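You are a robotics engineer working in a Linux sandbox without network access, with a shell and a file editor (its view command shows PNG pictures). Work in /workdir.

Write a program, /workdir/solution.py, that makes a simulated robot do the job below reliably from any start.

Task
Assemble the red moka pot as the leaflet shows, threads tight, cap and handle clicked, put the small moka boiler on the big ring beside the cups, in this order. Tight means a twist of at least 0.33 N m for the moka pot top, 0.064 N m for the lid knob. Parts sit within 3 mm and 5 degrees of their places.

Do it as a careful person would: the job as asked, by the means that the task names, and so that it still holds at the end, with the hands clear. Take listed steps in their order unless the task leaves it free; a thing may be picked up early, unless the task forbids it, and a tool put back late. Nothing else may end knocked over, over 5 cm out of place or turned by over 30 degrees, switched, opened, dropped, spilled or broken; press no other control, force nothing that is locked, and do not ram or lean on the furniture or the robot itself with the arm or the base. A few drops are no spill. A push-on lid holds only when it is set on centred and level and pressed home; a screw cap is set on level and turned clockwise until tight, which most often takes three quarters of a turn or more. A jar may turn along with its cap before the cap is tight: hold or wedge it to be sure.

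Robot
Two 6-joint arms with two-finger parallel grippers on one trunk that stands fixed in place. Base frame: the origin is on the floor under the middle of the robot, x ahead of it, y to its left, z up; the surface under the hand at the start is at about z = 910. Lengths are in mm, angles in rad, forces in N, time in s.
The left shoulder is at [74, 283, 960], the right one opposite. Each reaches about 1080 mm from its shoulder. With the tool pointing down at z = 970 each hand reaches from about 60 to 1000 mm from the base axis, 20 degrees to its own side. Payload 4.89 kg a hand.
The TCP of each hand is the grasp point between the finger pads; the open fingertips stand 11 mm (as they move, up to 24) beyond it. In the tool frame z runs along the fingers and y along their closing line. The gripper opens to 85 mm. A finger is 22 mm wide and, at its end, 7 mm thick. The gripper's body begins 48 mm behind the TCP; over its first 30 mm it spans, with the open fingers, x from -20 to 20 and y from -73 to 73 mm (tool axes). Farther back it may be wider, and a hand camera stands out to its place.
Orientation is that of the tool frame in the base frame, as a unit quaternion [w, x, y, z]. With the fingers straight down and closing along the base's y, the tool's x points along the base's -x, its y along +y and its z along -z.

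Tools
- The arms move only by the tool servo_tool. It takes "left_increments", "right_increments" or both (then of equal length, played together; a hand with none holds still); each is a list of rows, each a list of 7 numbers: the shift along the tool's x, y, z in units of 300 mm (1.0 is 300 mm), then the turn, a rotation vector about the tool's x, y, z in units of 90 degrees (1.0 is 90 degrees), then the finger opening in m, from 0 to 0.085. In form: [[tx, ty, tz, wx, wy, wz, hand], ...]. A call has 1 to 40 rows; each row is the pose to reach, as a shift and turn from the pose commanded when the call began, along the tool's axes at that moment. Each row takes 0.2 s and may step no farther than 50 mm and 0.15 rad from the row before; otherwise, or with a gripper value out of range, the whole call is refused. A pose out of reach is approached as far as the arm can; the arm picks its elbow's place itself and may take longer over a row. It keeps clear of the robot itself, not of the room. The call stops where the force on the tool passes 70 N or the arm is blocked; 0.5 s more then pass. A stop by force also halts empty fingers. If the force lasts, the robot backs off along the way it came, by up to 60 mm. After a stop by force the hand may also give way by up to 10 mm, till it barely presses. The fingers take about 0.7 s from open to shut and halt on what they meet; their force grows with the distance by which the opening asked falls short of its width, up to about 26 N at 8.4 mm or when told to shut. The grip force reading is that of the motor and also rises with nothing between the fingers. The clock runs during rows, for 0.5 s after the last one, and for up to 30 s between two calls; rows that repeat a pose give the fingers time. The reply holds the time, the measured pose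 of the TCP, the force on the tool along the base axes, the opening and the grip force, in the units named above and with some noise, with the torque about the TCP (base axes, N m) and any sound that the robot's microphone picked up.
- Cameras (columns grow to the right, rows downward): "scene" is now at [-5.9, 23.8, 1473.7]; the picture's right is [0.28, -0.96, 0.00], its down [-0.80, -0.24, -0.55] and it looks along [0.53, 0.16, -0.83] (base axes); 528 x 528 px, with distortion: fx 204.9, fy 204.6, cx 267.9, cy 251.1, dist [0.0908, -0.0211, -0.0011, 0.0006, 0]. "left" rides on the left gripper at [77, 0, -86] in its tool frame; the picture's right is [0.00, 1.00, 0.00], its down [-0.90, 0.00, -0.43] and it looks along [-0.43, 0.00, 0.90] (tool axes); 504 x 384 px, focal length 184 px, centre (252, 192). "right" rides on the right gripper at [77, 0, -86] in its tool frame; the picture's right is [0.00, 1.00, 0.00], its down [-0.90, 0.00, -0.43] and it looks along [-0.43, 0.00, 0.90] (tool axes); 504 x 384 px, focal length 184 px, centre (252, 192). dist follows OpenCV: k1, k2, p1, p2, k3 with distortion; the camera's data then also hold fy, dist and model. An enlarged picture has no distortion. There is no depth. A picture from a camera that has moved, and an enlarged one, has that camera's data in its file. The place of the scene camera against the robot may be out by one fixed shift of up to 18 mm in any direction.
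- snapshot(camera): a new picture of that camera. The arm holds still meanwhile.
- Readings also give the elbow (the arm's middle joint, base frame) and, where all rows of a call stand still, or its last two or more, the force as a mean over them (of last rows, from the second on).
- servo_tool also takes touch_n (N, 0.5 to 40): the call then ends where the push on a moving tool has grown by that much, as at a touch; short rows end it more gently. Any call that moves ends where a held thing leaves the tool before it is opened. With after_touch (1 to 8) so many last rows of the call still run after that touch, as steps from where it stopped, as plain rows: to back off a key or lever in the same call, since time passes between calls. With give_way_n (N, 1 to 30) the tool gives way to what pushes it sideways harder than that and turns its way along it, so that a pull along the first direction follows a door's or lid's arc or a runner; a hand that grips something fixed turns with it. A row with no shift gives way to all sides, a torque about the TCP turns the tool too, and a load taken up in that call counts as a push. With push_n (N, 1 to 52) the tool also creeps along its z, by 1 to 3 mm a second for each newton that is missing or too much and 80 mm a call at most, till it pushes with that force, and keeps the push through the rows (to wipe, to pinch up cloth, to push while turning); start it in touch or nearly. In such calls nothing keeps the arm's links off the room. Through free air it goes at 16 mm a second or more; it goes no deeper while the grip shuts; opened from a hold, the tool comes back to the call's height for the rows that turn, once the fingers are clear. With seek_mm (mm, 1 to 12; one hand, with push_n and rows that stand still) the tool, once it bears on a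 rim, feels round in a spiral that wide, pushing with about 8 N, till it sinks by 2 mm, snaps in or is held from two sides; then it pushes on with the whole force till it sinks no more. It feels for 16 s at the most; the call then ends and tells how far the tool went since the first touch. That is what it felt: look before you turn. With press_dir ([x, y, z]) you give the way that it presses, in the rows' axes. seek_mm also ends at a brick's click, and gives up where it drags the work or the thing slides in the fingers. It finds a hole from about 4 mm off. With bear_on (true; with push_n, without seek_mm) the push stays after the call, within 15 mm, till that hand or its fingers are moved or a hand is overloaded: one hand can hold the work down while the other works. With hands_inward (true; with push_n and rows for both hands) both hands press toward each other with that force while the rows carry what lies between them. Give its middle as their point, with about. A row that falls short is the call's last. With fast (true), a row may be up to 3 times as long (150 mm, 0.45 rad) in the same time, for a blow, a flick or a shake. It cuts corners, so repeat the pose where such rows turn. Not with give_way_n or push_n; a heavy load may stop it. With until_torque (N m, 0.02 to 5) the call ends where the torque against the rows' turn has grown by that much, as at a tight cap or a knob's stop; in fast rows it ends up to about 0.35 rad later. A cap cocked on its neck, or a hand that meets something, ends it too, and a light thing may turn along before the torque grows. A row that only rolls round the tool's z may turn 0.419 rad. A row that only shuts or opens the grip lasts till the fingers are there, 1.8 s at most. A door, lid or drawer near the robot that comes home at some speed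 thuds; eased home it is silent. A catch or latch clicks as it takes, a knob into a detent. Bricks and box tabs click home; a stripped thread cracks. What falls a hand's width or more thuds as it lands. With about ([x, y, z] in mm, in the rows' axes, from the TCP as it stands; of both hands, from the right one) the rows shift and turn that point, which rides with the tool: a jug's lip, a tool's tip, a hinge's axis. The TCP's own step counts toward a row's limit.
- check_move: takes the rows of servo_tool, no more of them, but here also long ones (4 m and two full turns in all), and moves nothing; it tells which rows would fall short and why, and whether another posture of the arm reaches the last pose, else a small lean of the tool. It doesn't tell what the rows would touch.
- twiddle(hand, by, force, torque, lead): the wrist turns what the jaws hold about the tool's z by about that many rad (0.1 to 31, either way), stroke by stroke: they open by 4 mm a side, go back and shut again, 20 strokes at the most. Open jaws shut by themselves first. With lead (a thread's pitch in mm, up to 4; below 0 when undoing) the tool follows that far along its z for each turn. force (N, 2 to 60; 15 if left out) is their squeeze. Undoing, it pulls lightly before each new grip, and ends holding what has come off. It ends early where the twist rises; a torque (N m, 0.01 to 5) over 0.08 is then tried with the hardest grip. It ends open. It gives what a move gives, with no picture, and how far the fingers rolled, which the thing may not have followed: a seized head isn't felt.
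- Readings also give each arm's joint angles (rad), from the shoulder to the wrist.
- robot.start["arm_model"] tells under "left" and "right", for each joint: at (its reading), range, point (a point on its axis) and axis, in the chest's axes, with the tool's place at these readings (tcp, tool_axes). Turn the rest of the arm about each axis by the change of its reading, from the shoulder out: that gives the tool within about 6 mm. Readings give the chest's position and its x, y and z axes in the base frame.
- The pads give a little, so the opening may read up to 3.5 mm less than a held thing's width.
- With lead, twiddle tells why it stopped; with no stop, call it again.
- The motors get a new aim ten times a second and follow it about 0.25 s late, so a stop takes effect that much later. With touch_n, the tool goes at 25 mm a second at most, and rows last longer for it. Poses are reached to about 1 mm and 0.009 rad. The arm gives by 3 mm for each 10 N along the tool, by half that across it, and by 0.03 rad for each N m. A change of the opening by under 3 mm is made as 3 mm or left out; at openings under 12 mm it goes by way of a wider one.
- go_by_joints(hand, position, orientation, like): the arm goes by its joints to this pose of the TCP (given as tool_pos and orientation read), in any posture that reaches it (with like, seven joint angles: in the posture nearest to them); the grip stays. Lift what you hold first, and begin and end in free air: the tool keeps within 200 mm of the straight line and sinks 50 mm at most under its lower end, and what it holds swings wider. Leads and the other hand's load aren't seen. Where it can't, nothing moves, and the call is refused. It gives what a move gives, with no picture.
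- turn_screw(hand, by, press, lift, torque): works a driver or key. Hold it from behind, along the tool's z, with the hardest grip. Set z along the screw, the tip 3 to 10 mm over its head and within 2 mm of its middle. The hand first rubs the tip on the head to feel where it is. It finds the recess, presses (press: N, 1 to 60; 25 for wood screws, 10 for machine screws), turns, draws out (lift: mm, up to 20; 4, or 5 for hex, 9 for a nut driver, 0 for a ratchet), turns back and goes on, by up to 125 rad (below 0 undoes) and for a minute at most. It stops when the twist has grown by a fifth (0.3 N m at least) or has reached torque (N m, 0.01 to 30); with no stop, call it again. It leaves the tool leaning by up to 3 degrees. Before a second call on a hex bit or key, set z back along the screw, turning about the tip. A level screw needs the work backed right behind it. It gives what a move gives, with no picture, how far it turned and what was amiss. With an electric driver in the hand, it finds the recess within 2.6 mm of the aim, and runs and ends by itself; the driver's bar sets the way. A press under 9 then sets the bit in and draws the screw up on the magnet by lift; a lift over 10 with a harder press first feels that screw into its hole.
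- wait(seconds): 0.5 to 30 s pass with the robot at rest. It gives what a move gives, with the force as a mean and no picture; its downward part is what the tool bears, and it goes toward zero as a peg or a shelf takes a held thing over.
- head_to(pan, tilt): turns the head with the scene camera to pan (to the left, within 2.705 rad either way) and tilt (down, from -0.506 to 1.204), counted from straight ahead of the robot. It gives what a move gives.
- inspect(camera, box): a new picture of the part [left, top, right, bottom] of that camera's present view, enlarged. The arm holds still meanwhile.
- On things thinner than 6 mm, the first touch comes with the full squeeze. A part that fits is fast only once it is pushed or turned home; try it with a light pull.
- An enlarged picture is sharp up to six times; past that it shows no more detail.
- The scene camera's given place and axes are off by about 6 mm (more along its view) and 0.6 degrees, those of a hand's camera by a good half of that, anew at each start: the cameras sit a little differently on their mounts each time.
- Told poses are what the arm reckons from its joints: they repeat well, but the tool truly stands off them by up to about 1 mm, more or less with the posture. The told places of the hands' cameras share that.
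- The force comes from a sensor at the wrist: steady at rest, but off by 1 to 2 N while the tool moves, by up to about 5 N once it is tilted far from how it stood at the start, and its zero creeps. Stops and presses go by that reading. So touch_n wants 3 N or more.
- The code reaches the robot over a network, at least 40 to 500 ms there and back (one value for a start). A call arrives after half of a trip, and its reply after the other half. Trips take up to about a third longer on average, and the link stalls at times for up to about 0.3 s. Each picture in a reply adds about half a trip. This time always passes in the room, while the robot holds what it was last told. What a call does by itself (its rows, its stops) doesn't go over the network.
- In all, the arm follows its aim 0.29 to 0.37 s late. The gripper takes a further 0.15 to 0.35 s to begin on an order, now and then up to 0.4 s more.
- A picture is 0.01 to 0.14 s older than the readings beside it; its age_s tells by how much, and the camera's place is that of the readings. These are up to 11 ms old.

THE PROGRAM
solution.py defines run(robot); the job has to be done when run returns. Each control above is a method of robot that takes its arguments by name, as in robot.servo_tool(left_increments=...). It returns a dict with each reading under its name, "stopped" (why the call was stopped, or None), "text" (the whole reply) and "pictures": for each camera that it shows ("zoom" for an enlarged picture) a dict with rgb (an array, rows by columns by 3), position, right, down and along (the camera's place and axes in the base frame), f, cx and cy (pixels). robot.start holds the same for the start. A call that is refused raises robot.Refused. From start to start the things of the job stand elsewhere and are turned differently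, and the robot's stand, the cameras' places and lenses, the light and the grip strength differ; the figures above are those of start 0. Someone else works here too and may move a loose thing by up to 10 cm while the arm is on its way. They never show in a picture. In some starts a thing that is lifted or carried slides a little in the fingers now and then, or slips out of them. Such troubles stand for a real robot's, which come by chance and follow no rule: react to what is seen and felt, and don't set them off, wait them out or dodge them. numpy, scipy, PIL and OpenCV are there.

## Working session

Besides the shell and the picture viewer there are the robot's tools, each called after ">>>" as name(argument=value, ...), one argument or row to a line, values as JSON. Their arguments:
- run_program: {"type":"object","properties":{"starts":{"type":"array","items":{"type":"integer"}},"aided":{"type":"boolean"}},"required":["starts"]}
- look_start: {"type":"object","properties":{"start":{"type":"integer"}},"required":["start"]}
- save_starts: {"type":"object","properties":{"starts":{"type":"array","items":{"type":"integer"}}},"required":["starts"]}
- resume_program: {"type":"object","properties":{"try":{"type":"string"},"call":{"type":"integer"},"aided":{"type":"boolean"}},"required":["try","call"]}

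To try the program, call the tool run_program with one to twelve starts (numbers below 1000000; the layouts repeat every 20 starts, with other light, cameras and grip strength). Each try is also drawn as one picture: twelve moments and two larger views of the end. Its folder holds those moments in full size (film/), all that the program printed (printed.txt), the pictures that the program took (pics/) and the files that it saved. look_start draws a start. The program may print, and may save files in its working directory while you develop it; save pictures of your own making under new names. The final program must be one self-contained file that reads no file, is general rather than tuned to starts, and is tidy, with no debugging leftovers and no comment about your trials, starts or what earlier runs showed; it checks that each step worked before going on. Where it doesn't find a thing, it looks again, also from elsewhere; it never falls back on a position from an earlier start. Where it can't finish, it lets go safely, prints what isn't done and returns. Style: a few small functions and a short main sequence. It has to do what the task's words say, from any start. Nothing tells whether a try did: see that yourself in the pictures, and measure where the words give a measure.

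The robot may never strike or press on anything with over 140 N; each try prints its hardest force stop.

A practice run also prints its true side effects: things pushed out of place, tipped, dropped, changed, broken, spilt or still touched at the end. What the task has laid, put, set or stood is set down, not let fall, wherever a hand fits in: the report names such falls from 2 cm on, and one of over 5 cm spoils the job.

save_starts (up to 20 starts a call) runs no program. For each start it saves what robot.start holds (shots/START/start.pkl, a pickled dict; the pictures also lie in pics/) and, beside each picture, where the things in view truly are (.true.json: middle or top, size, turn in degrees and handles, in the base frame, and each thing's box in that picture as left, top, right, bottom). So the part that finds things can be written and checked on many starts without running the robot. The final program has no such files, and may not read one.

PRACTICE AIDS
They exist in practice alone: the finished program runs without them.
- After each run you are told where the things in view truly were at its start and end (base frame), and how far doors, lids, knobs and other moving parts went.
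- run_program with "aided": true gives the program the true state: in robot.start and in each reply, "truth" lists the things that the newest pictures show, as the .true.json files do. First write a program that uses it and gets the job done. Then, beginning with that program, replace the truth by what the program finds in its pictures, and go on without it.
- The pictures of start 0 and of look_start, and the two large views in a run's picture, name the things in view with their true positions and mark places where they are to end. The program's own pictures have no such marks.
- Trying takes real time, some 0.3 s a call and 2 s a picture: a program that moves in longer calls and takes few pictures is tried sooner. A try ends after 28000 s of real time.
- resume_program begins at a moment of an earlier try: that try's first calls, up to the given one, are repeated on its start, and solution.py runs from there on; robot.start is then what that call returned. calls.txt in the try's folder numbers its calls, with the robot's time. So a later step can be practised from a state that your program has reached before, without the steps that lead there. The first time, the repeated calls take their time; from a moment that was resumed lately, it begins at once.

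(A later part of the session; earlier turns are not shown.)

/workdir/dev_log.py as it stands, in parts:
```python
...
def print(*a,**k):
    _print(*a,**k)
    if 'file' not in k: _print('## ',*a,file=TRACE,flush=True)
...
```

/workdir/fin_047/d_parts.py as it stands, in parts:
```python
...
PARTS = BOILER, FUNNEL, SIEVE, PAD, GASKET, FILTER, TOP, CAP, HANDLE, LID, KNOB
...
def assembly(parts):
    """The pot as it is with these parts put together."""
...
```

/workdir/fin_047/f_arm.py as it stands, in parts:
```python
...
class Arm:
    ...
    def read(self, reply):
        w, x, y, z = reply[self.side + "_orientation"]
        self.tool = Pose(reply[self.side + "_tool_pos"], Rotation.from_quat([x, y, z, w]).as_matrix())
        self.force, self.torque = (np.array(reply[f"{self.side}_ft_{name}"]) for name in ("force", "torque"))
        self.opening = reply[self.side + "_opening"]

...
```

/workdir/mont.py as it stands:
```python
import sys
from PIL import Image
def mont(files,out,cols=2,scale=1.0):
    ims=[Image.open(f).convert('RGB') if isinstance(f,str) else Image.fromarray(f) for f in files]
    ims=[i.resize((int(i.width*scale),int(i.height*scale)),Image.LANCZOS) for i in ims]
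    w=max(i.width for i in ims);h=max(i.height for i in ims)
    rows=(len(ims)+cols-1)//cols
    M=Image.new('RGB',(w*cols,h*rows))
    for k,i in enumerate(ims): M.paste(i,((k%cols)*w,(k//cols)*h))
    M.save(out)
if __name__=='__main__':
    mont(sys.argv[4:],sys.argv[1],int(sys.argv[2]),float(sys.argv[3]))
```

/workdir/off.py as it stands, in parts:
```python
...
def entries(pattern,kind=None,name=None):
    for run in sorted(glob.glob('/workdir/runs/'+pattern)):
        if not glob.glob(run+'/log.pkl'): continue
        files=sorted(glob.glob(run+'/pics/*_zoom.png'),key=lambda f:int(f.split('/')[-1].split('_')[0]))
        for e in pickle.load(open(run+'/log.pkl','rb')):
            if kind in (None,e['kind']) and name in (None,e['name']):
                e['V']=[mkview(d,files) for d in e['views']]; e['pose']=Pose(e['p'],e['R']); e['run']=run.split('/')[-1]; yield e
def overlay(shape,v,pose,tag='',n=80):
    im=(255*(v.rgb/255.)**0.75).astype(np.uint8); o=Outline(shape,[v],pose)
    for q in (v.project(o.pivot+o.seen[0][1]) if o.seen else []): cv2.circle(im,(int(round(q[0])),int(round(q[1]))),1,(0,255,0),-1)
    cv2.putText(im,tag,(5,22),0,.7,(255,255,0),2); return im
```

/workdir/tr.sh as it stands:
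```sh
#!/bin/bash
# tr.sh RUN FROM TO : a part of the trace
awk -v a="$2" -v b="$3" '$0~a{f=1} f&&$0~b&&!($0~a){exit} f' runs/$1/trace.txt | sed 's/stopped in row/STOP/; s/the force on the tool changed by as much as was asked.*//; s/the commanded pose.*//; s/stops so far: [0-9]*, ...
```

View /workdir/runs/047_start125/film.png

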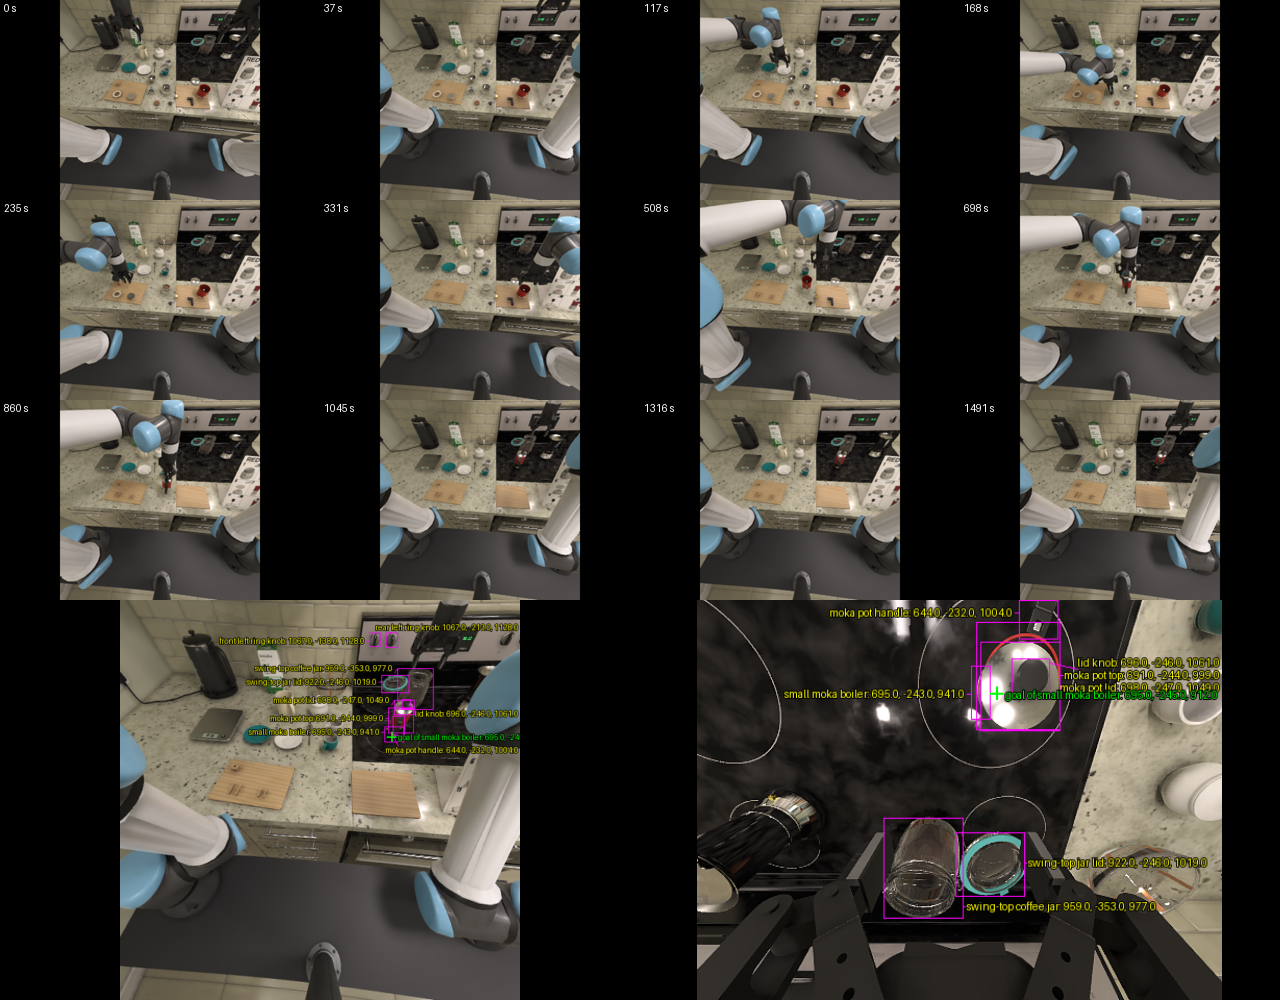

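```bash
cd /workdir && W=230 ./tr.sh 047_start125 "^691 " "ZZZ" | grep -v -e genexpr -e inspect | grep -v "^[0-9]* [0-9.]* l " | head -90; python3 - <<'E'
exec(open('/workdir/off.py').read())
ims=[]
for e in entries('047_start125',name='pot'):
    if e['call']>565 and e['call']<635 and e['kind'] in('fit_anyhow','locate','check_hold'):
        for v in e['V']:
            if not any(v.rgb.sum()==s for s,_ in ims): ims.append((v.rgb.sum(),overlay(assembly(PARTS).shape,v,e['pose'],f"{e['call']} {e['kind']} {e['score']:.2f}")))
print(len(ims))
import inspect; print(inspect.getsource(mont))
mont([i for _,i in ims[:12]],'pics/a.png',4)
E
```

```text
692 1175.2 r 14  [752.0, -323.2, 1076.2] F [0.1, -0.5, 0.3] T [0.04, -0.01, 0.01] g 77.7 0.0 J6 -0.056 
694 1177.3 r 6  [753.0, -168.6, 1076.5] F [0.3, -0.6, 0.6] T [0.07, 0.02, -0.01] g 77.7 0.0 J6 0.164 
  # see_on_counter pot 0.22 at [ 695.4 -246.4  912.6] d [-0.6  0.1  0.7] rot [ 0.   0.3 -0. ] tilt 0.4 yaw 164 true [695.0, -243.0] foot 912.0 tilt 0 yaw 175.0
  # see_on_counter pot 0.23 at [ 695.5 -246.1  912.5] d [ 0.1  0.3 -0. ] rot [ 0.1 -0.   0.2] tilt 0.3 yaw 164 true [695.0, -243.0] foot 912.0 tilt 0 yaw 175.0
696 1209.0 r 8  [830.1, -386.4, 1062.9] F [0.1, -0.2, 0.4] T [0.01, 0.01, -0.01] g 77.7 0.1 J6 -0.133 
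698 1211.3 r 6  [829.7, -530.6, 1063.0] F [-0.1, 0.1, 0.3] T [-0.04, 0.01, -0.03] g 80.4 0.3 J6 -0.316 
  # see_on_counter pot 0.05 at [ 840.2 -487.4  918.9] d [ -2.1 -35.2   6.7] rot [-18.5   0.4  -4. ] tilt 18.9 yaw -90 true [695.0, -243.0] foot 912.0 tilt 0 yaw 175.0
##  Trouble: the pot is not to be seen
700 1217.6 r 5  [829.6, -530.6, 1107.7] F [0.2, -0.1, 0.2] T [0.01, 0.02, -0.03] g 80.4 0.0 J6 -0.318 
  # > carry real 1707 cpu 228
  # > look_for pot real 1707 cpu 228
701 1220.5 r 11  [791.3, -201.3, 1150.0] F [0.2, -0.9, 0.3] T [0.11, 0.01, -0.02] g 80.4 0.1 J6 0.113 
703 1222.3 r 4  [692.1, -201.3, 1150.2] F [0.3, -0.3, 0.7] T [0.04, 0.04, 0.0] g 80.4 0.0 J6 0.131 
705 1224.1 r 4  [691.9, -299.4, 1150.4] F [0.7, -0.5, 0.3] T [0.06, 0.11, -0.01] g 80.4 0.0 J6 -0.023 
707 1225.8 r 4  [790.9, -300.5, 1149.4] F [0.1, -0.3, 0.0] T [0.01, 0.01, -0.01] g 80.4 0.0 J6 -0.021 
  # > see_on_counter pot   real 1715 cpu 229
  # candidates pot [] true [695.0, -243.0] foot 912.0 tilt 0 yaw 175.0 took 3
709 1232.2 r 13  [425.1, -380.0, 1280.6] F [0.5, -0.3, 0.1] T [0.03, 0.06, -0.03] g 80.4 0.2 J6 -0.267 
711 1234.3 r 6  [565.6, -401.3, 1280.1] F [0.2, -0.6, 0.3] T [0.06, 0.0, -0.01] g 80.4 0.1 J6 -0.232 
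713 1236.7 r 7  [475.3, -250.7, 1240.1] F [0.4, -0.6, 0.2] T [0.08, 0.03, -0.02] g 80.4 0.1 J6 0.084 
715 1240.1 r 12  [526.3, -80.5, 1229.7] F [0.1, -0.7, 0.6] T [0.07, -0.01, -0.01] g 80.4 0.1 J6 -1.107 
717 1242.5 r 7  [546.3, 68.8, 1099.4] F [0.2, -0.7, 0.5] T [0.08, 0.0, 0.0] g 80.4 0.0 J6 -1.6 
719 1246.8 r 17  [485.8, 68.3, 1149.8] F [-0.3, 1.0, -0.1] T [-0.14, -0.04, -0.05] g 80.4 0.1 J6 0.703 
721 1249.2 r 7  [585.9, 48.5, 1149.5] F [0.9, -1.9, 1.0] T [0.22, 0.04, -0.13] g 80.4 0.1 J6 0.445 
723 1252.5 r 12  [525.5, -31.2, 1230.0] F [0.1, 0.0, 0.6] T [-0.02, 0.0, -0.02] g 80.4 0.0 J6 1.977 
725 1255.9 r 12  [685.9, -81.6, 1230.0] F [-0.2, -0.3, 0.2] T [0.01, -0.02, -0.01] g 80.4 0.0 J6 0.309 
727 1257.6 r 4  [770.4, -41.3, 1249.8] F [-0.2, 0.8, -0.2] T [-0.12, -0.02, -0.04] g 80.4 0.0 J6 0.344 
729 1260.1 r 7  [785.4, -231.9, 1250.2] F [-0.4, 0.7, 0.1] T [-0.1, -0.04, -0.03] g 80.4 0.1 J6 0.082 
731 1261.8 r 4  [705.2, -280.8, 1250.4] F [0.7, -0.3, 0.7] T [0.03, 0.1, -0.01] g 80.4 0.1 J6 0.012 
733 1265.3 r 13  [519.8, -640.3, 1300.6] F [0.4, -0.6, 0.4] T [0.06, 0.06, -0.02] g 80.4 0.1 J6 -0.71 
  # > see_on_counter pot   real 1769 cpu 232
  # candidates pot [(array([ 696., -247.,  912.]), 0)] true [695.0, -243.0] foot 912.0 tilt 0 yaw 175.0 took 12
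759 1319.8 r 14  [751.7, -324.0, 1076.6] F [0.2, -0.7, 1.0] T [0.07, 0.01, -0.01] g 80.4 0.1 J6 -0.052 
761 1322.0 r 6  [751.6, -168.9, 1077.1] F [0.4, -1.1, 0.4] T [0.13, 0.05, -0.03] g 80.4 0.0 J6 0.169 
  # see_on_counter pot 0.21 at [ 695.4 -246.5  912.1] d [-0.2  0.3 -0.1] rot [-0.   0.1 -0. ] tilt 0.4 yaw 164 true [695.0, -243.0] foot 912.0 tilt 0 yaw 175.0
  # see_on_counter pot 0.22 at [ 695.4 -245.8  911.7] d [-0.   0.7 -0.4] rot [0.3 0.  0.9] tilt 0.3 yaw 165 true [695.0, -243.0] foot 912.0 tilt 0 yaw 175.0
763 1352.9 r 2  [751.7, -169.2, 1095.4] F [0.0, -0.3, 0.7] T [0.02, 0.0, -0.02] g 80.4 0.0 J6 0.168 
764 1354.5 r 4  [744.6, -137.8, 1066.7] F [0.4, -0.5, 0.7] T [0.05, 0.04, -0.02] g 80.4 0.0 J6 0.213 
766 1355.8 r 2  [744.0, -137.8, 1095.8] F [0.2, -0.5, 0.6] T [0.06, 0.03, -0.03] g 80.4 0.0 J6 0.213 
767 1358.2 r 8  [812.5, -332.1, 1019.1] F [0.2, -0.1, 0.9] T [-0.02, 0.02, -0.02] g 80.4 0.0 J6 -0.058 
  # measure_ring ring 0.42 at [ 696.2 -245.6  912.5] d [-0.1  0.1 -0.1] rot [0. 0. 0.] tilt 0.0 yaw 0 
  # > take pot  right  real 1837 cpu 275
769 1363.3 r 20  [716.6, -144.7, 1100.5] F [-0.2, 0.2, 0.3] T [-0.05, -0.01, -0.02] g 80.4 0.0 J6 -2.093 
771 1364.6 r 2  [716.6, -144.7, 1105.8] F [0.0, 0.2, 0.2] T [-0.04, 0.01, -0.03] g 80.4 0.1 J6 -2.093 
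772 1366.9 r 8  [600.9, -258.2, 1061.3] F [-0.3, 0.2, 0.6] T [-0.04, -0.02, 0.01] g 80.4 0.0 J6 -2.251 
  # fit_anyhow pot 0.26 at [ 726.6 -254.4  918.2] d [-0.7  0.7  0.2] rot [-0.2 -0.1 -0. ] tilt 12.2 yaw 133 true [695.0, -243.0] foot 912.0 tilt 0 yaw 175.0
  # fit_anyhow pot 0.25 at [ 727.  -254.5  918.2] d [ 0.4 -0.1  0. ] rot [-0.1 -0.1  0.1] tilt 12.4 yaw -43 true [695.0, -243.0] foot 912.0 tilt 0 yaw 175.0
  # fit_anyhow pot 0.26 at [ 726.6 -254.4  918.2] d [-0.7  0.7  0.2] rot [-0.2 -0.1 -0. ] tilt 12.2 yaw 133 true [695.0, -243.0] foot 912.0 tilt 0 yaw 175.0
  # fit_anyhow pot 0.25 at [ 727.  -254.5  918.2] d [ 0.4 -0.1  0. ] rot [-0.1 -0.2  0.1] tilt 12.4 yaw -43 true [695.0, -243.0] foot 912.0 tilt 0 yaw 175.0
##  Trouble: the pot is not where it was seen
774 1386.5 r 5  [591.8, -255.5, 1104.9] F [0.3, 0.3, 0.1] T [-0.06, 0.05, -0.02] g 80.4 0.0 J6 -2.244 
  # > carry real 1868 cpu 293
  # > look_for pot real 1868 cpu 293
775 1390.9 r 18  [791.0, -201.8, 1149.6] F [0.3, -0.9, 0.8] T [0.09, 0.03, -0.03] g 80.4 0.0 J6 0.113 
777 1392.6 r 4  [691.8, -201.2, 1150.4] F [0.7, -0.2, 1.1] T [0.03, 0.09, -0.01] g 80.4 0.1 J6 0.131 
779 1394.4 r 4  [692.8, -300.6, 1150.1] F [0.4, -0.3, 0.3] T [0.01, 0.07, -0.02] g 80.4 0.0 J6 -0.024 
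781 1396.1 r 4  [791.2, -300.1, 1149.4] F [-0.1, -0.5, 0.5] T [0.03, -0.02, -0.01] g 80.4 0.0 J6 -0.021 
  # > see_on_counter pot   real 1875 cpu 293
  # candidates pot [(array([ 700., -244.,  914.]), 2)] true [695.0, -243.0] foot 912.0 tilt 0 yaw 175.0 took 16
783 1414.2 r 4  [754.4, -323.1, 1079.2] F [0.2, -0.2, 0.6] T [0.01, 0.02, -0.01] g 80.4 0.1 J6 -0.054 
785 1416.3 r 6  [754.3, -167.4, 1078.5] F [0.3, -1.1, 0.6] T [0.14, 0.02, -0.01] g 80.4 0.0 J6 0.166 
  # see_on_counter pot 0.23 at [ 695.8 -245.9  912. ] d [-4.4 -1.4 -1.9] rot [-0.8  1.8 -0. ] tilt 0.2 yaw 165 true [695.0, -243.0] foot 912.0 tilt 0 yaw 175.0
  # see_on_counter pot 0.23 at [ 695.7 -246.1  912. ] d [-0.1 -0.1 -0. ] rot [-0.   0.  -0.2] tilt 0.3 yaw 165 true [695.0, -243.0] foot 912.0 tilt 0 yaw 175.0
787 1447.6 r 2  [754.2, -167.7, 1091.2] F [0.2, -0.2, 0.2] T [0.01, 0.02, -0.02] g 80.4 0.0 J6 0.164 
788 1449.2 r 4  [744.1, -137.6, 1066.6] F [0.3, -0.3, 0.5] T [0.03, 0.03, -0.01] g 80.4 0.1 J6 0.209 
790 1450.5 r 2  [744.0, -137.5, 1096.0] F [0.2, -0.4, 0.3] T [0.04, 0.01, -0.02] g 80.4 0.2 J6 0.209 
791 1452.8 r 8  [812.0, -332.4, 1019.0] F [0.2, 0.0, 0.5] T [-0.02, 0.03, 0.0] g 80.4 0.0 J6 -0.063 
  # measure_ring ring 0.41 at [ 696.1 -245.6  912.6] d [-0.1  0.   0.1] rot [0. 0. 0.] tilt 0.0 yaw 0 
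  # > take pot  right  real 1947 cpu 340
793 1457.5 r 18  [723.9, -147.0, 1102.5] F [-0.2, 0.2, 0.2] T [-0.04, -0.02, -0.01] g 80.4 0.1 J6 -2.026 
795 1458.9 r 2  [723.2, -147.5, 1107.6] F [0.3, 0.2, -0.1] T [-0.03, 0.03, -0.03] g 80.4 0.0 J6 -2.025 
796 1461.2 r 8  [600.2, -251.4, 1060.6] F [0.1, 0.4, 0.3] T [-0.05, 0.02, -0.01] g 80.4 0.0 J6 -2.162 
  # fit_anyhow pot 0.26 at [ 726.8 -254.6  918.2] d [-0.7  1.  -0. ] rot [-0.1 -0.2 -0. ] tilt 12.4 yaw 129 true [695.0, -243.0] foot 912.0 tilt 0 yaw 175.0
  # fit_anyhow pot 0.26 at [ 726.8 -254.6  918.2] d [-0. -0.  0.] rot [-0.2  0.1  0.8] tilt 12.4 yaw -50 true [695.0, -243.0] foot 912.0 tilt 0 yaw 175.0
  # fit_anyhow pot 0.26 at [ 726.8 -254.5  918.2] d [-0.7  1.1 -0.1] rot [-0.  -0.1  0. ] tilt 12.3 yaw 129 true [695.0, -243.0] foot 912.0 tilt 0 yaw 175.0
  # fit_anyhow pot 0.26 at [ 726.8 -254.6  918.2] d [-0.  -0.1  0. ] rot [-0.2  0.   0.8] tilt 12.4 yaw -50 true [695.0, -243.0] foot 912.0 tilt 0 yaw 175.0
##  Trouble: the pot is not where it was seen
798 1480.9 r 5  [591.3, -248.6, 1104.2] F [-0.4, 0.3, -0.1] T [-0.06, -0.05, -0.03] g 80.4 0.0 J6 -2.155 
  # > carry real 1977 cpu 358
  # > look_for pot real 1977 cpu 358
799 1485.3 r 18  [791.2, -201.1, 1149.7] F [0.2, -0.7, 0.7] T [0.06, 0.02, -0.01] g 80.4 0.0 J6 0.113 
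801 1487.0 r 4  [692.0, -201.2, 1150.1] F [0.2, -0.2, 0.5] T [0.03, 0.04, -0.01] g 80.4 0.0 J6 0.129 
803 1488.8 r 4  [691.5, -300.6, 1150.1] F [0.3, -0.3, 0.7] T [0.02, 0.05, -0.02] g 80.4 0.0 J6 -0.026 
805 1490.5 r 4  [791.2, -300.4, 1148.8] F [0.3, -0.6, 0.3] T [0.07, 0.02, -0.02] g 80.4 0.0 J6 -0.023 
  # > see_on_counter pot   real 1984 cpu 359
  # candidates pot [] true [695.0, -243.0] foot 912.0 tilt 0 yaw 175.0 took 3
##  abort too many surveys
##  real 1986 cpu 361
13
def mont(files,out,cols=2,scale=1.0):
    ims=[Image.open(f).convert('RGB') if isinstance(f,str) else Image.fromarray(f) for f in files]
    ims=[i.resize((int(i.width*scale),int(i.height*scale)),Image.LANCZOS) for i in ims]
    w=max(i.width for i in ims);h=max(i.height for i in ims)
    rows=(len(ims)+cols-1)//cols
    M=Image.new('RGB',(w*cols,h*rows))
    for k,i in enumerate(ims): M.paste(i,((k%cols)*w,(k//cols)*h))
    M.save(out)
```

View /workdir/pics/a.png

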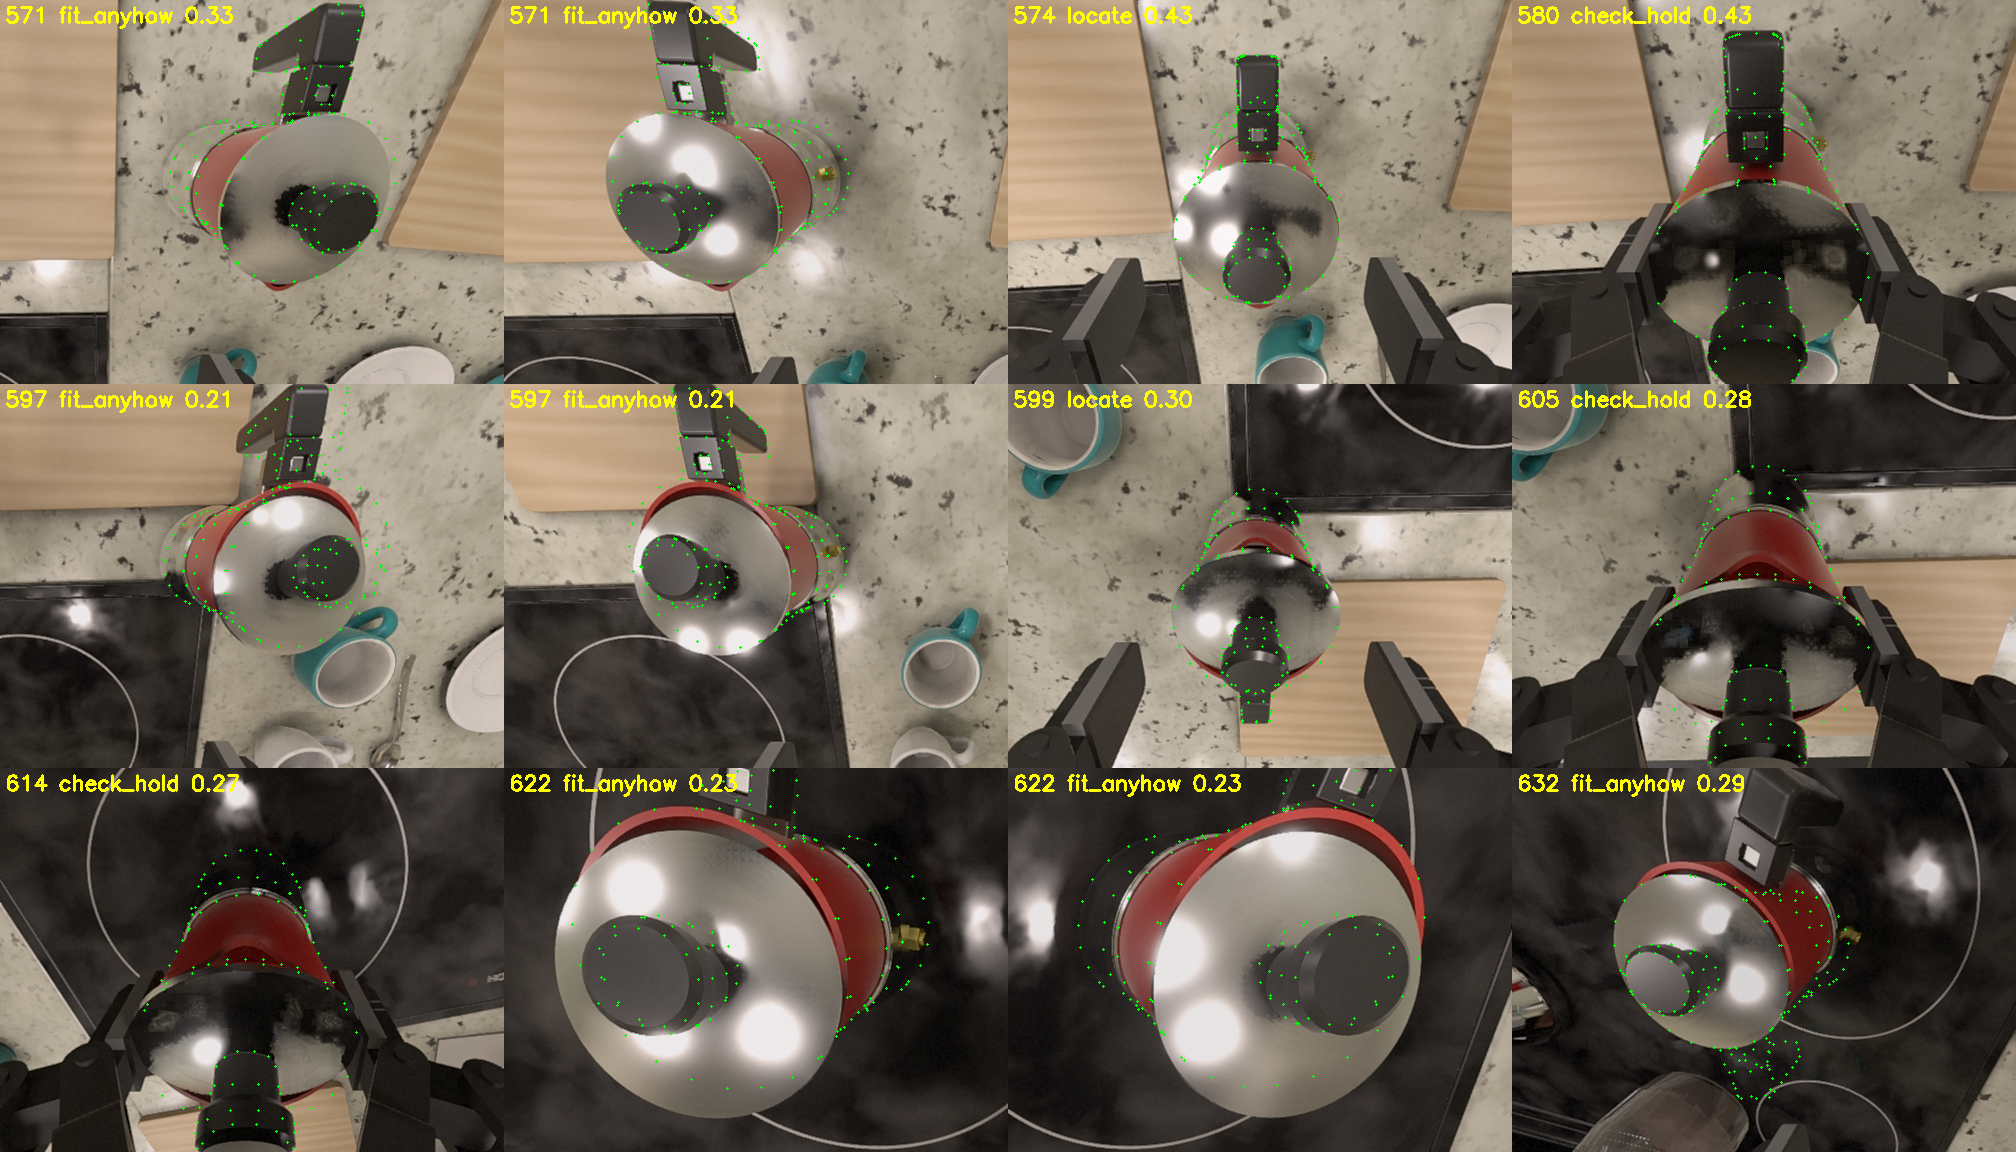

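```bash
cd /workdir && cat runs/047_start118/printed.txt; grep -n "^## " runs/047_start118/trace.txt; n=$(grep -n "not where it was seen" runs/047_start118/trace.txt | head -1 | cut -d: -f1); sed -n "$((n-22)),$((n+75))p" runs/047_start118/trace.txt | grep -v -e genexpr -e inspect | grep -v "^[0-9]* [0-9.]* [lr] .*g [0-9.]* 0\.[0-9] " | cut -c1-220
```

```text
Trouble: the pot is not where it was seen
Trouble: the pot is not to be seen
The moka pot is assembled and stands on the ring.
real 1642 cpu 210
780:##  Trouble: the pot is not where it was seen
845:##  Trouble: the pot is not to be seen
928:##  The moka pot is assembled and stands on the ring.
930:##  real 1642 cpu 210
  # fit_on_pot knob 0.48 at [ 630.2  105.6 1044.7] d [ 0.2  0.1 -1.9] rot [-0.3 -0.4 -0. ] tilt 0.5 yaw 179 true [630.0, 106.0] foot 1045.5 tilt 0 yaw -29.0
  # > carry real 1259 cpu 89
  # measure_ring ring 0.51 at [ 845.5 -194.2  911.6] d [0.3 0.3 0.1] rot [0. 0. 0.] tilt 0.0 yaw 0 
  # > take pot  right  real 1269 cpu 89
  # fit_anyhow pot 0.32 at [630.5 106.7 909.3] d [0.5 1.1 0.2] rot [ 0.2 -0.   0. ] tilt 0.6 yaw 179 true [632.0, 104.0] foot 910.0 tilt 0 yaw 21.0
  # fit_anyhow pot 0.27 at [630.6 106.7 909.3] d [ 0.1  0.  -0. ] rot [ 0.  -0.  -0.3] tilt 0.6 yaw 95 true [632.0, 104.0] foot 910.0 tilt 0 yaw 21.0
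  # fit_anyhow pot 0.32 at [630.6 106.6 909.3] d [0.5 1.1 0.2] rot [ 0.2 -0.   0. ] tilt 0.6 yaw 179 true [632.0, 104.0] foot 910.0 tilt 0 yaw 21.0
  # fit_anyhow pot 0.27 at [630.6 106.7 909.3] d [ 0.1  0.1 -0. ] rot [ 0.  -0.  -0.3] tilt 0.6 yaw 95 true [632.0, 104.0] foot 910.0 tilt 0 yaw 21.0
##  Trouble: the pot is not where it was seen
  # > carry real 1300 cpu 106
  # > look_for pot real 1300 cpu 106
  # > see_on_counter pot   real 1306 cpu 106
  # candidates pot [] true [632.0, 104.0] foot 910.0 tilt 0 yaw 21.0 took 2
  # > see_on_counter pot   real 1359 cpu 108
  # candidates pot [] true [632.0, 104.0] foot 910.0 tilt 0 yaw 21.0 took 22
##  Trouble: the pot is not to be seen
  # > carry real 1381 cpu 116
  # > look_for pot real 1381 cpu 116
```

```bash
cd /workdir && cat runs/047_start124/printed.txt; W=200 ./tr.sh 047_start124 "^49[0-9] " "^54[0-9] " | grep -v -e genexpr | head -90
```

```text
Trouble: the cap has to be taken anew
Trouble: the handle is not where it was seen
slip handle [ 454. -199.  978.] REAL
Trouble: the thing has slipped out of the fingers
MOVED moka pot leaflet [439.0, -596.0, 1043.0] -97.0 calls 507 528
The moka pot is assembled and stands on the ring.
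real 1823 cpu 192
490 920.0 l 16  [509.2, 100.9, 1103.2] F [0.8, -0.8, -0.5] T [0.09, 0.12, 0.01] g 0.0 22.0 J6 0.372 
491 inspect left 135
492 922.7 l 6  [511.3, -54.0, 1102.4] F [0.6, 0.0, -0.5] T [-0.01, 0.09, 0.01] g 0.0 22.1 J6 0.602 
493 inspect left 136
  # fit_anyhow pot 0.49 at [474.9  23.5 909.7] d [ 0.2  0.2 -0.1] rot [ 0.1 -0.   0. ] tilt 0.1 yaw -180 true [473.0, 25.0] foot 910.0 tilt 0 yaw -148.0
  # fit_anyhow pot 0.49 at [474.9  23.5 909.7] d [-0.  0.  0.] rot [ 0.   0.  -0.1] tilt 0.1 yaw -180 true [473.0, 25.0] foot 910.0 tilt 0 yaw -148.0
  # measure_seat top 0.53 at [475.   23.7 956.7] d [0.1 0.2 0. ] rot [ 0.  -0.   0.1] tilt 0.0 yaw -180 true [470.0, 23.0] foot 956.5 tilt 0 yaw -179.0
  # > take handle  right  real 1318 cpu 160
494 929.5 l 20  [420.8, 560.6, 1301.4] F [1.0, -0.3, -1.1] T [0.04, 0.13, 0.02] g 0.0 22.4 J6 -0.726 
495 934.5 r 20  [506.0, -279.0, 1014.0] F [-0.1, -1.4, 0.2] T [0.18, -0.01, 0.03] g 25.7 0.0 J6 -0.398 
496 inspect right 137
497 937.1 r 6  [443.4, -136.8, 1012.6] F [0.2, -1.3, -0.2] T [0.17, 0.02, 0.02] g 25.7 0.1 J6 -0.058 
498 inspect right 138
  # fit_anyhow handle 0.54 at [ 436.9 -224.1  925.5] d [-0.1 -0.1 -0.5] rot [-0.8 -0.4 -0.2] tilt 88.8 yaw -66 true [428.0, -238.0] foot 896.5 tilt 90 yaw -67.0
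499 939.1 r 2  [443.3, -137.2, 1016.7] F [0.0, -1.1, -0.4] T [0.12, -0.01, 0.0] g 25.7 0.1 J6 -0.059 
500 941.5 r 7  [426.7, -250.2, 994.0] F [-0.1, -1.4, 0.4] T [0.17, 0.0, 0.04] g 25.7 0.1 J6 -0.309 
501 inspect right 139
  # locate handle 0.52 at [ 436.8 -224.1  925.6] d [-0.1  0.   0.1] rot [0.3 0.3 0. ] tilt 88.9 yaw -66 true [428.0, -238.0] foot 896.5 tilt 90 yaw -67.0
502 943.5 r 2  [427.1, -250.1, 986.1] F [-0.3, -1.0, 0.4] T [0.12, -0.04, 0.04] g 25.7 0.0 J6 -0.309 
503 945.8 r 7 touch_n=4 [428.1, -250.3, 951.9] F [-0.2, -0.9, 0.7] T [0.11, -0.03, 0.02] g 25.7 0.0 J6 -0.309 
504 947.7 r 5 touch_n=4 [428.0, -251.1, 943.9] F [0.2, -1.0, 1.0] T [0.11, 0.03, 0.03] g 25.7 0.0 J6 -0.312 
505 949.5 r 1  [428.1, -251.1, 944.1] F [0.3, -0.9, 1.1] T [0.14, 0.02, 0.03] g 13.3 24.1 J6 -0.312 
506 951.3 r 4  [428.2, -251.1, 959.0] F [0.0, -1.0, -0.6] T [0.1, 0.0, 0.01] g 13.3 24.2 J6 -0.312 
  # > hand_over right real 1342 cpu 161
507 952.8 r 2  [428.5, -251.4, 979.7] F [-0.1, -1.1, 0.0] T [0.13, -0.01, 0.0] g 13.3 23.9 J6 -0.312 
508 958.6 r 24  [631.1, -38.0, 1053.9] F [0.3, -1.5, 1.7] T [-0.05, 0.08, 0.07] g 13.3 24.5 J6 -1.382 the right forearm leant on something, up to 31 N | hardest press of base, trunk or arm so far: 31 
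509 966.5 l 30  [613.1, 104.5, 1168.2] F [3.8, 3.6, -1.6] T [-0.53, 0.33, -0.39] g 29.9 0.0 J6 -3.061 left hand out of reach, approached as far as the arm can: row 30 (row 30: joint 6 at its end (1 is
510 967.6 l 1  [614.0, 100.7, 1166.2] F [3.7, 3.6, -1.2] T [-0.48, 0.32, -0.38] g 29.9 0.0 J6 -3.063 left hand out of reach, approached as far as the arm can: row 1 (row 1: joint 6 at its end (1 is at
511 969.3 l 3  [565.5, 78.4, 1101.6] F [3.9, 3.6, -1.2] T [-0.49, 0.34, -0.39] g 29.9 0.1 J6 -3.037 the right forearm leant on something, up to 30 N | hardest press of base, trunk or arm so far: 31 N
512 970.6 l 2  [565.6, 78.4, 1101.5] F [3.6, 3.8, -1.3] T [-0.51, 0.3, -0.36] g 29.9 0.1 J6 -3.037 the right forearm leant on something, up to 30 N | hardest press of base, trunk or arm so far: 31 N
513 971.9 l 2  [566.3, 77.6, 1101.9] F [3.7, 3.7, -1.5] T [-0.52, 0.31, -0.38] g 29.9 0.0 J6 -3.037 the right forearm leant on something, up to 30 N | hardest press of base, trunk or arm so far: 31 N
514 973.3 l 2  [566.0, 77.8, 1101.1] F [3.7, 3.8, -1.6] T [-0.54, 0.31, -0.38] g 29.9 0.1 J6 -3.039 the right forearm leant on something, up to 30 N | hardest press of base, trunk or arm so far: 31 N
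515 inspect left 140
516 975.3 l 3  [605.8, 27.7, 1150.5] F [3.9, 3.8, -1.1] T [-0.49, 0.34, -0.43] g 29.9 0.1 J6 -2.925 the right forearm leant on something, up to 31 N | hardest press of base, trunk or arm so far: 31 N
517 inspect left 141
518 977.3 l 3  [616.8, 31.9, 1097.2] F [3.5, 3.5, -1.2] T [-0.47, 0.3, -0.36] g 29.9 0.1 J6 -2.939 the right forearm leant on something, up to 31 N | hardest press of base, trunk or arm so far: 31 N
519 inspect left 142
520 980.1 l 2  [615.9, 22.1, 1088.0] F [4.0, 3.8, -1.5] T [-0.52, 0.36, -0.42] g 29.9 0.0 J6 -2.904 the right forearm leant on something, up to 30 N | hardest press of base, trunk or arm so far: 31 N
521 981.7 l 3 touch_n=4 [616.9, 12.6, 1077.7] F [3.5, 3.6, -1.4] T [-0.5, 0.3, -0.36] g 29.9 0.1 J6 -2.882 the right forearm leant on something, up to 30 N | hardest press of base, trunk or arm so far
522 983.4 l 4 touch_n=4 [616.4, 7.1, 1072.3] F [3.7, 3.8, -1.7] T [-0.56, 0.3, -0.39] g 29.9 0.1 J6 -2.869 the right forearm leant on something, up to 30 N | hardest press of base, trunk or arm so far
523 985.0 l 1  [617.1, 6.9, 1072.8] F [3.3, 4.4, -1.0] T [-0.47, 0.24, -0.31] g 16.0 28.8 J6 -2.869 the right forearm leant on something, up to 30 N | hardest press of base, trunk or arm so far: 31 N
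524 986.5 r 1  [631.3, -38.3, 1053.8] F [0.5, -1.5, 1.9] T [-0.03, 0.1, 0.08] g 26.0 0.1 J6 -1.384 the right forearm leant on something, up to 30 N | hardest press of base, trunk or arm so far: 31 N
525 988.7 r 6  [631.9, -102.7, 1113.4] F [0.3, -1.0, 1.4] T [-0.06, 0.09, 0.05] g 26.0 0.1 J6 -1.538 the right forearm leant on something, up to 28 N | hardest press of base, trunk or arm so far: 31 N
526 993.3 r 18  [521.2, -639.6, 1300.1] F [-0.1, -1.1, 0.3] T [0.13, -0.01, 0.01] g 26.0 0.1 J6 -0.712 hardest press of base, trunk or arm so far: 31 N
527 inspect left 143
  # check_hold handle 0.59 at [ 611.6  -11.7 1054.5] d [ 0.9  0.1 -1. ] rot [-0.1 -2.6 -0.1] tilt 45.7 yaw -1 true [622.0, -23.0] foot 1014.5 tilt 46 yaw 0.0
  # check_hold handle 0.59 at [ 611.6  -11.7 1054.5] d [ 0.9  0.1 -1. ] rot [-0.1 -2.6 -0.1] tilt 45.7 yaw -1 true [622.0, -23.0] foot 1014.5 tilt 46 yaw 0.0
  # > put_in left handle  real 1389 cpu 162
##  MOVED moka pot leaflet [439.0, -596.0, 1043.0] -97.0 calls 507 528
528 1002.0 l 30  [444.1, 41.3, 1123.3] F [1.1, 0.3, -0.9] T [-0.06, 0.16, 0.03] g 16.0 28.8 J6 0.278 hardest press of base, trunk or arm so far: 31 N
529 1004.3 l 7  [430.4, 23.8, 1079.5] F [0.5, -0.1, -0.9] T [0.01, 0.07, 0.01] g 16.0 28.9 J6 0.56 hardest press of base, trunk or arm so far: 31 N
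530 inspect left 144
  # check_hold handle 0.59 at [ 437.4   24.  1052. ] d [-2.2  0.1  1.2] rot [-0.1  1.3 -0.2] tilt 1.3 yaw -179 true [425.0, 24.0] foot 1009.5 tilt 2 yaw -180.0
  # check_hold handle 0.59 at [ 437.4   24.  1051.9] d [-2.3  0.1  1.3] rot [-0.1  1.3 -0.2] tilt 1.3 yaw -179 true [425.0, 24.0] foot 1009.5 tilt 2 yaw -180.0
531 1006.3 l 2  [427.4, 23.5, 1075.1] F [0.9, 0.0, -0.9] T [-0.01, 0.12, 0.02] g 16.0 28.8 J6 0.567 hardest press of base, trunk or arm so far: 31 N
532 1008.1 l 4 touch_n=4 [424.0, 23.2, 1058.3] F [0.8, -0.3, -1.1] T [0.03, 0.11, 0.03] g 16.0 28.7 J6 0.571 hardest press of base, trunk or arm so far: 31 N
533 1009.2 l 1 touch_n=4 [424.1, 23.3, 1058.4] F [0.9, 0.2, -0.8] T [-0.04, 0.12, 0.04] g 16.0 28.3 J6 0.571 hardest press of base, trunk or arm so far: 31 N
534 1010.6 l 2  [426.3, 23.4, 1059.4] F [0.7, 0.3, -1.5] T [-0.07, 0.11, 0.02] g 16.0 28.5 J6 0.569 hardest press of base, trunk or arm so far: 31 N
535 1013.5 l 10 touch_n=4 [427.1, 23.4, 1043.7] F [1.0, 0.0, 0.2] T [-0.03, 0.12, 0.01] g 16.0 29.0 J6 0.567 hardest press of base, trunk or arm so far: 31 N | STOP 10 (left hand): 
  # release handle foot [ 434.7   23.5 1016.3] tilt 0.1
536 1015.5 l 1  [427.1, 23.4, 1043.7] F [1.0, 0.1, -0.9] T [-0.03, 0.14, 0.01] g 23.6 0.1 J6 0.567 hardest press of base, trunk or arm so far: 31 N
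537 1017.0 l 3  [427.7, 23.5, 1070.0] F [0.8, 0.0, -0.6] T [-0.02, 0.11, 0.0] g 23.6 0.1 J6 0.567 hardest press of base, trunk or arm so far: 31 N
  # > see_on_pot handle real 1414 cpu 162
538 1018.4 l 2  [427.8, 23.4, 1079.7] F [1.0, 0.0, -1.1] T [-0.01, 0.15, 0.0] g 23.6 0.0 J6 0.565 hardest press of base, trunk or arm so far: 31 N
539 1020.4 l 5  [489.1, 101.1, 1114.6] F [0.3, -0.2, -0.8] T [-0.01, 0.04, 0.01] g 23.6 0.0 J6 0.386 hardest press of base, trunk or arm so far: 31 N
```

```bash
cd /workdir && grep -l -e "leant on" -e "hardest press of base" runs/*/trace.txt; for f in $(grep -l "leant on" runs/04*/trace.txt); do echo $f; grep -m1 "leant on" $f | cut -c1-220; done; python3 - <<'E'
exec(open('/workdir/off.py').read())
ims=[]
for e in entries('047_start118',name='pot'):
    if e['built']==11 and e['kind'] in('fit_anyhow','locate','check_hold','see_on_counter'):
        for v in e['V']:
            if not any(v.rgb.sum()==s for s,_ in ims): ims.append((v.rgb.sum(),overlay(assembly(PARTS).shape,v,e['pose'],f"{e['call']} {e['kind']} {e['score']:.2f}")))
print(len(ims))
mont([i for _,i in ims[:12]],'pics/a.png',4)
E
grep -n "^508 \|^507 \|^509 " runs/047_start124/calls.txt | cut -c1-600
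```

```text
runs/037_start5/trace.txt
runs/038_start8/trace.txt
runs/040_start11/trace.txt
runs/040_start15/trace.txt
runs/047_start124/trace.txt
runs/040_start11/trace.txt
413 665.3 l 3  [439.6, 26.7, 1036.7] F [-1.4, -1.8, 0.9] T [0.09, 0.02, 0.21] g 30.0 0.2 J6 -0.337 the left forearm leant on something, up to 42 N | hardest press of base, trunk or arm so far: 33 N | stops so far: 1 | st
runs/040_start15/trace.txt
381 591.5 l 7  [418.7, -39.6, 1103.3] F [0.4, 2.1, -1.1] T [-0.03, 0.01, -0.11] g 30.4 0.1 J6 -0.623 the left forearm leant on something, up to 42 N | stops so far: 1 | stopped in row 4 (left hand): the arm was blocked (
runs/047_start124/trace.txt
508 958.6 r 24  [631.1, -38.0, 1053.9] F [0.3, -1.5, 1.7] T [-0.05, 0.08, 0.07] g 13.3 24.5 J6 -1.382 the right forearm leant on something, up to 31 N | hardest press of base, trunk or arm so far: 31 N
507:507 952.8 s servo_tool
508:508 958.6 s servo_tool
509:509 966.5 s servo_toolTraceback (most recent call last):
  File "<stdin>", line 4, in <module>
KeyError: 'built'
```

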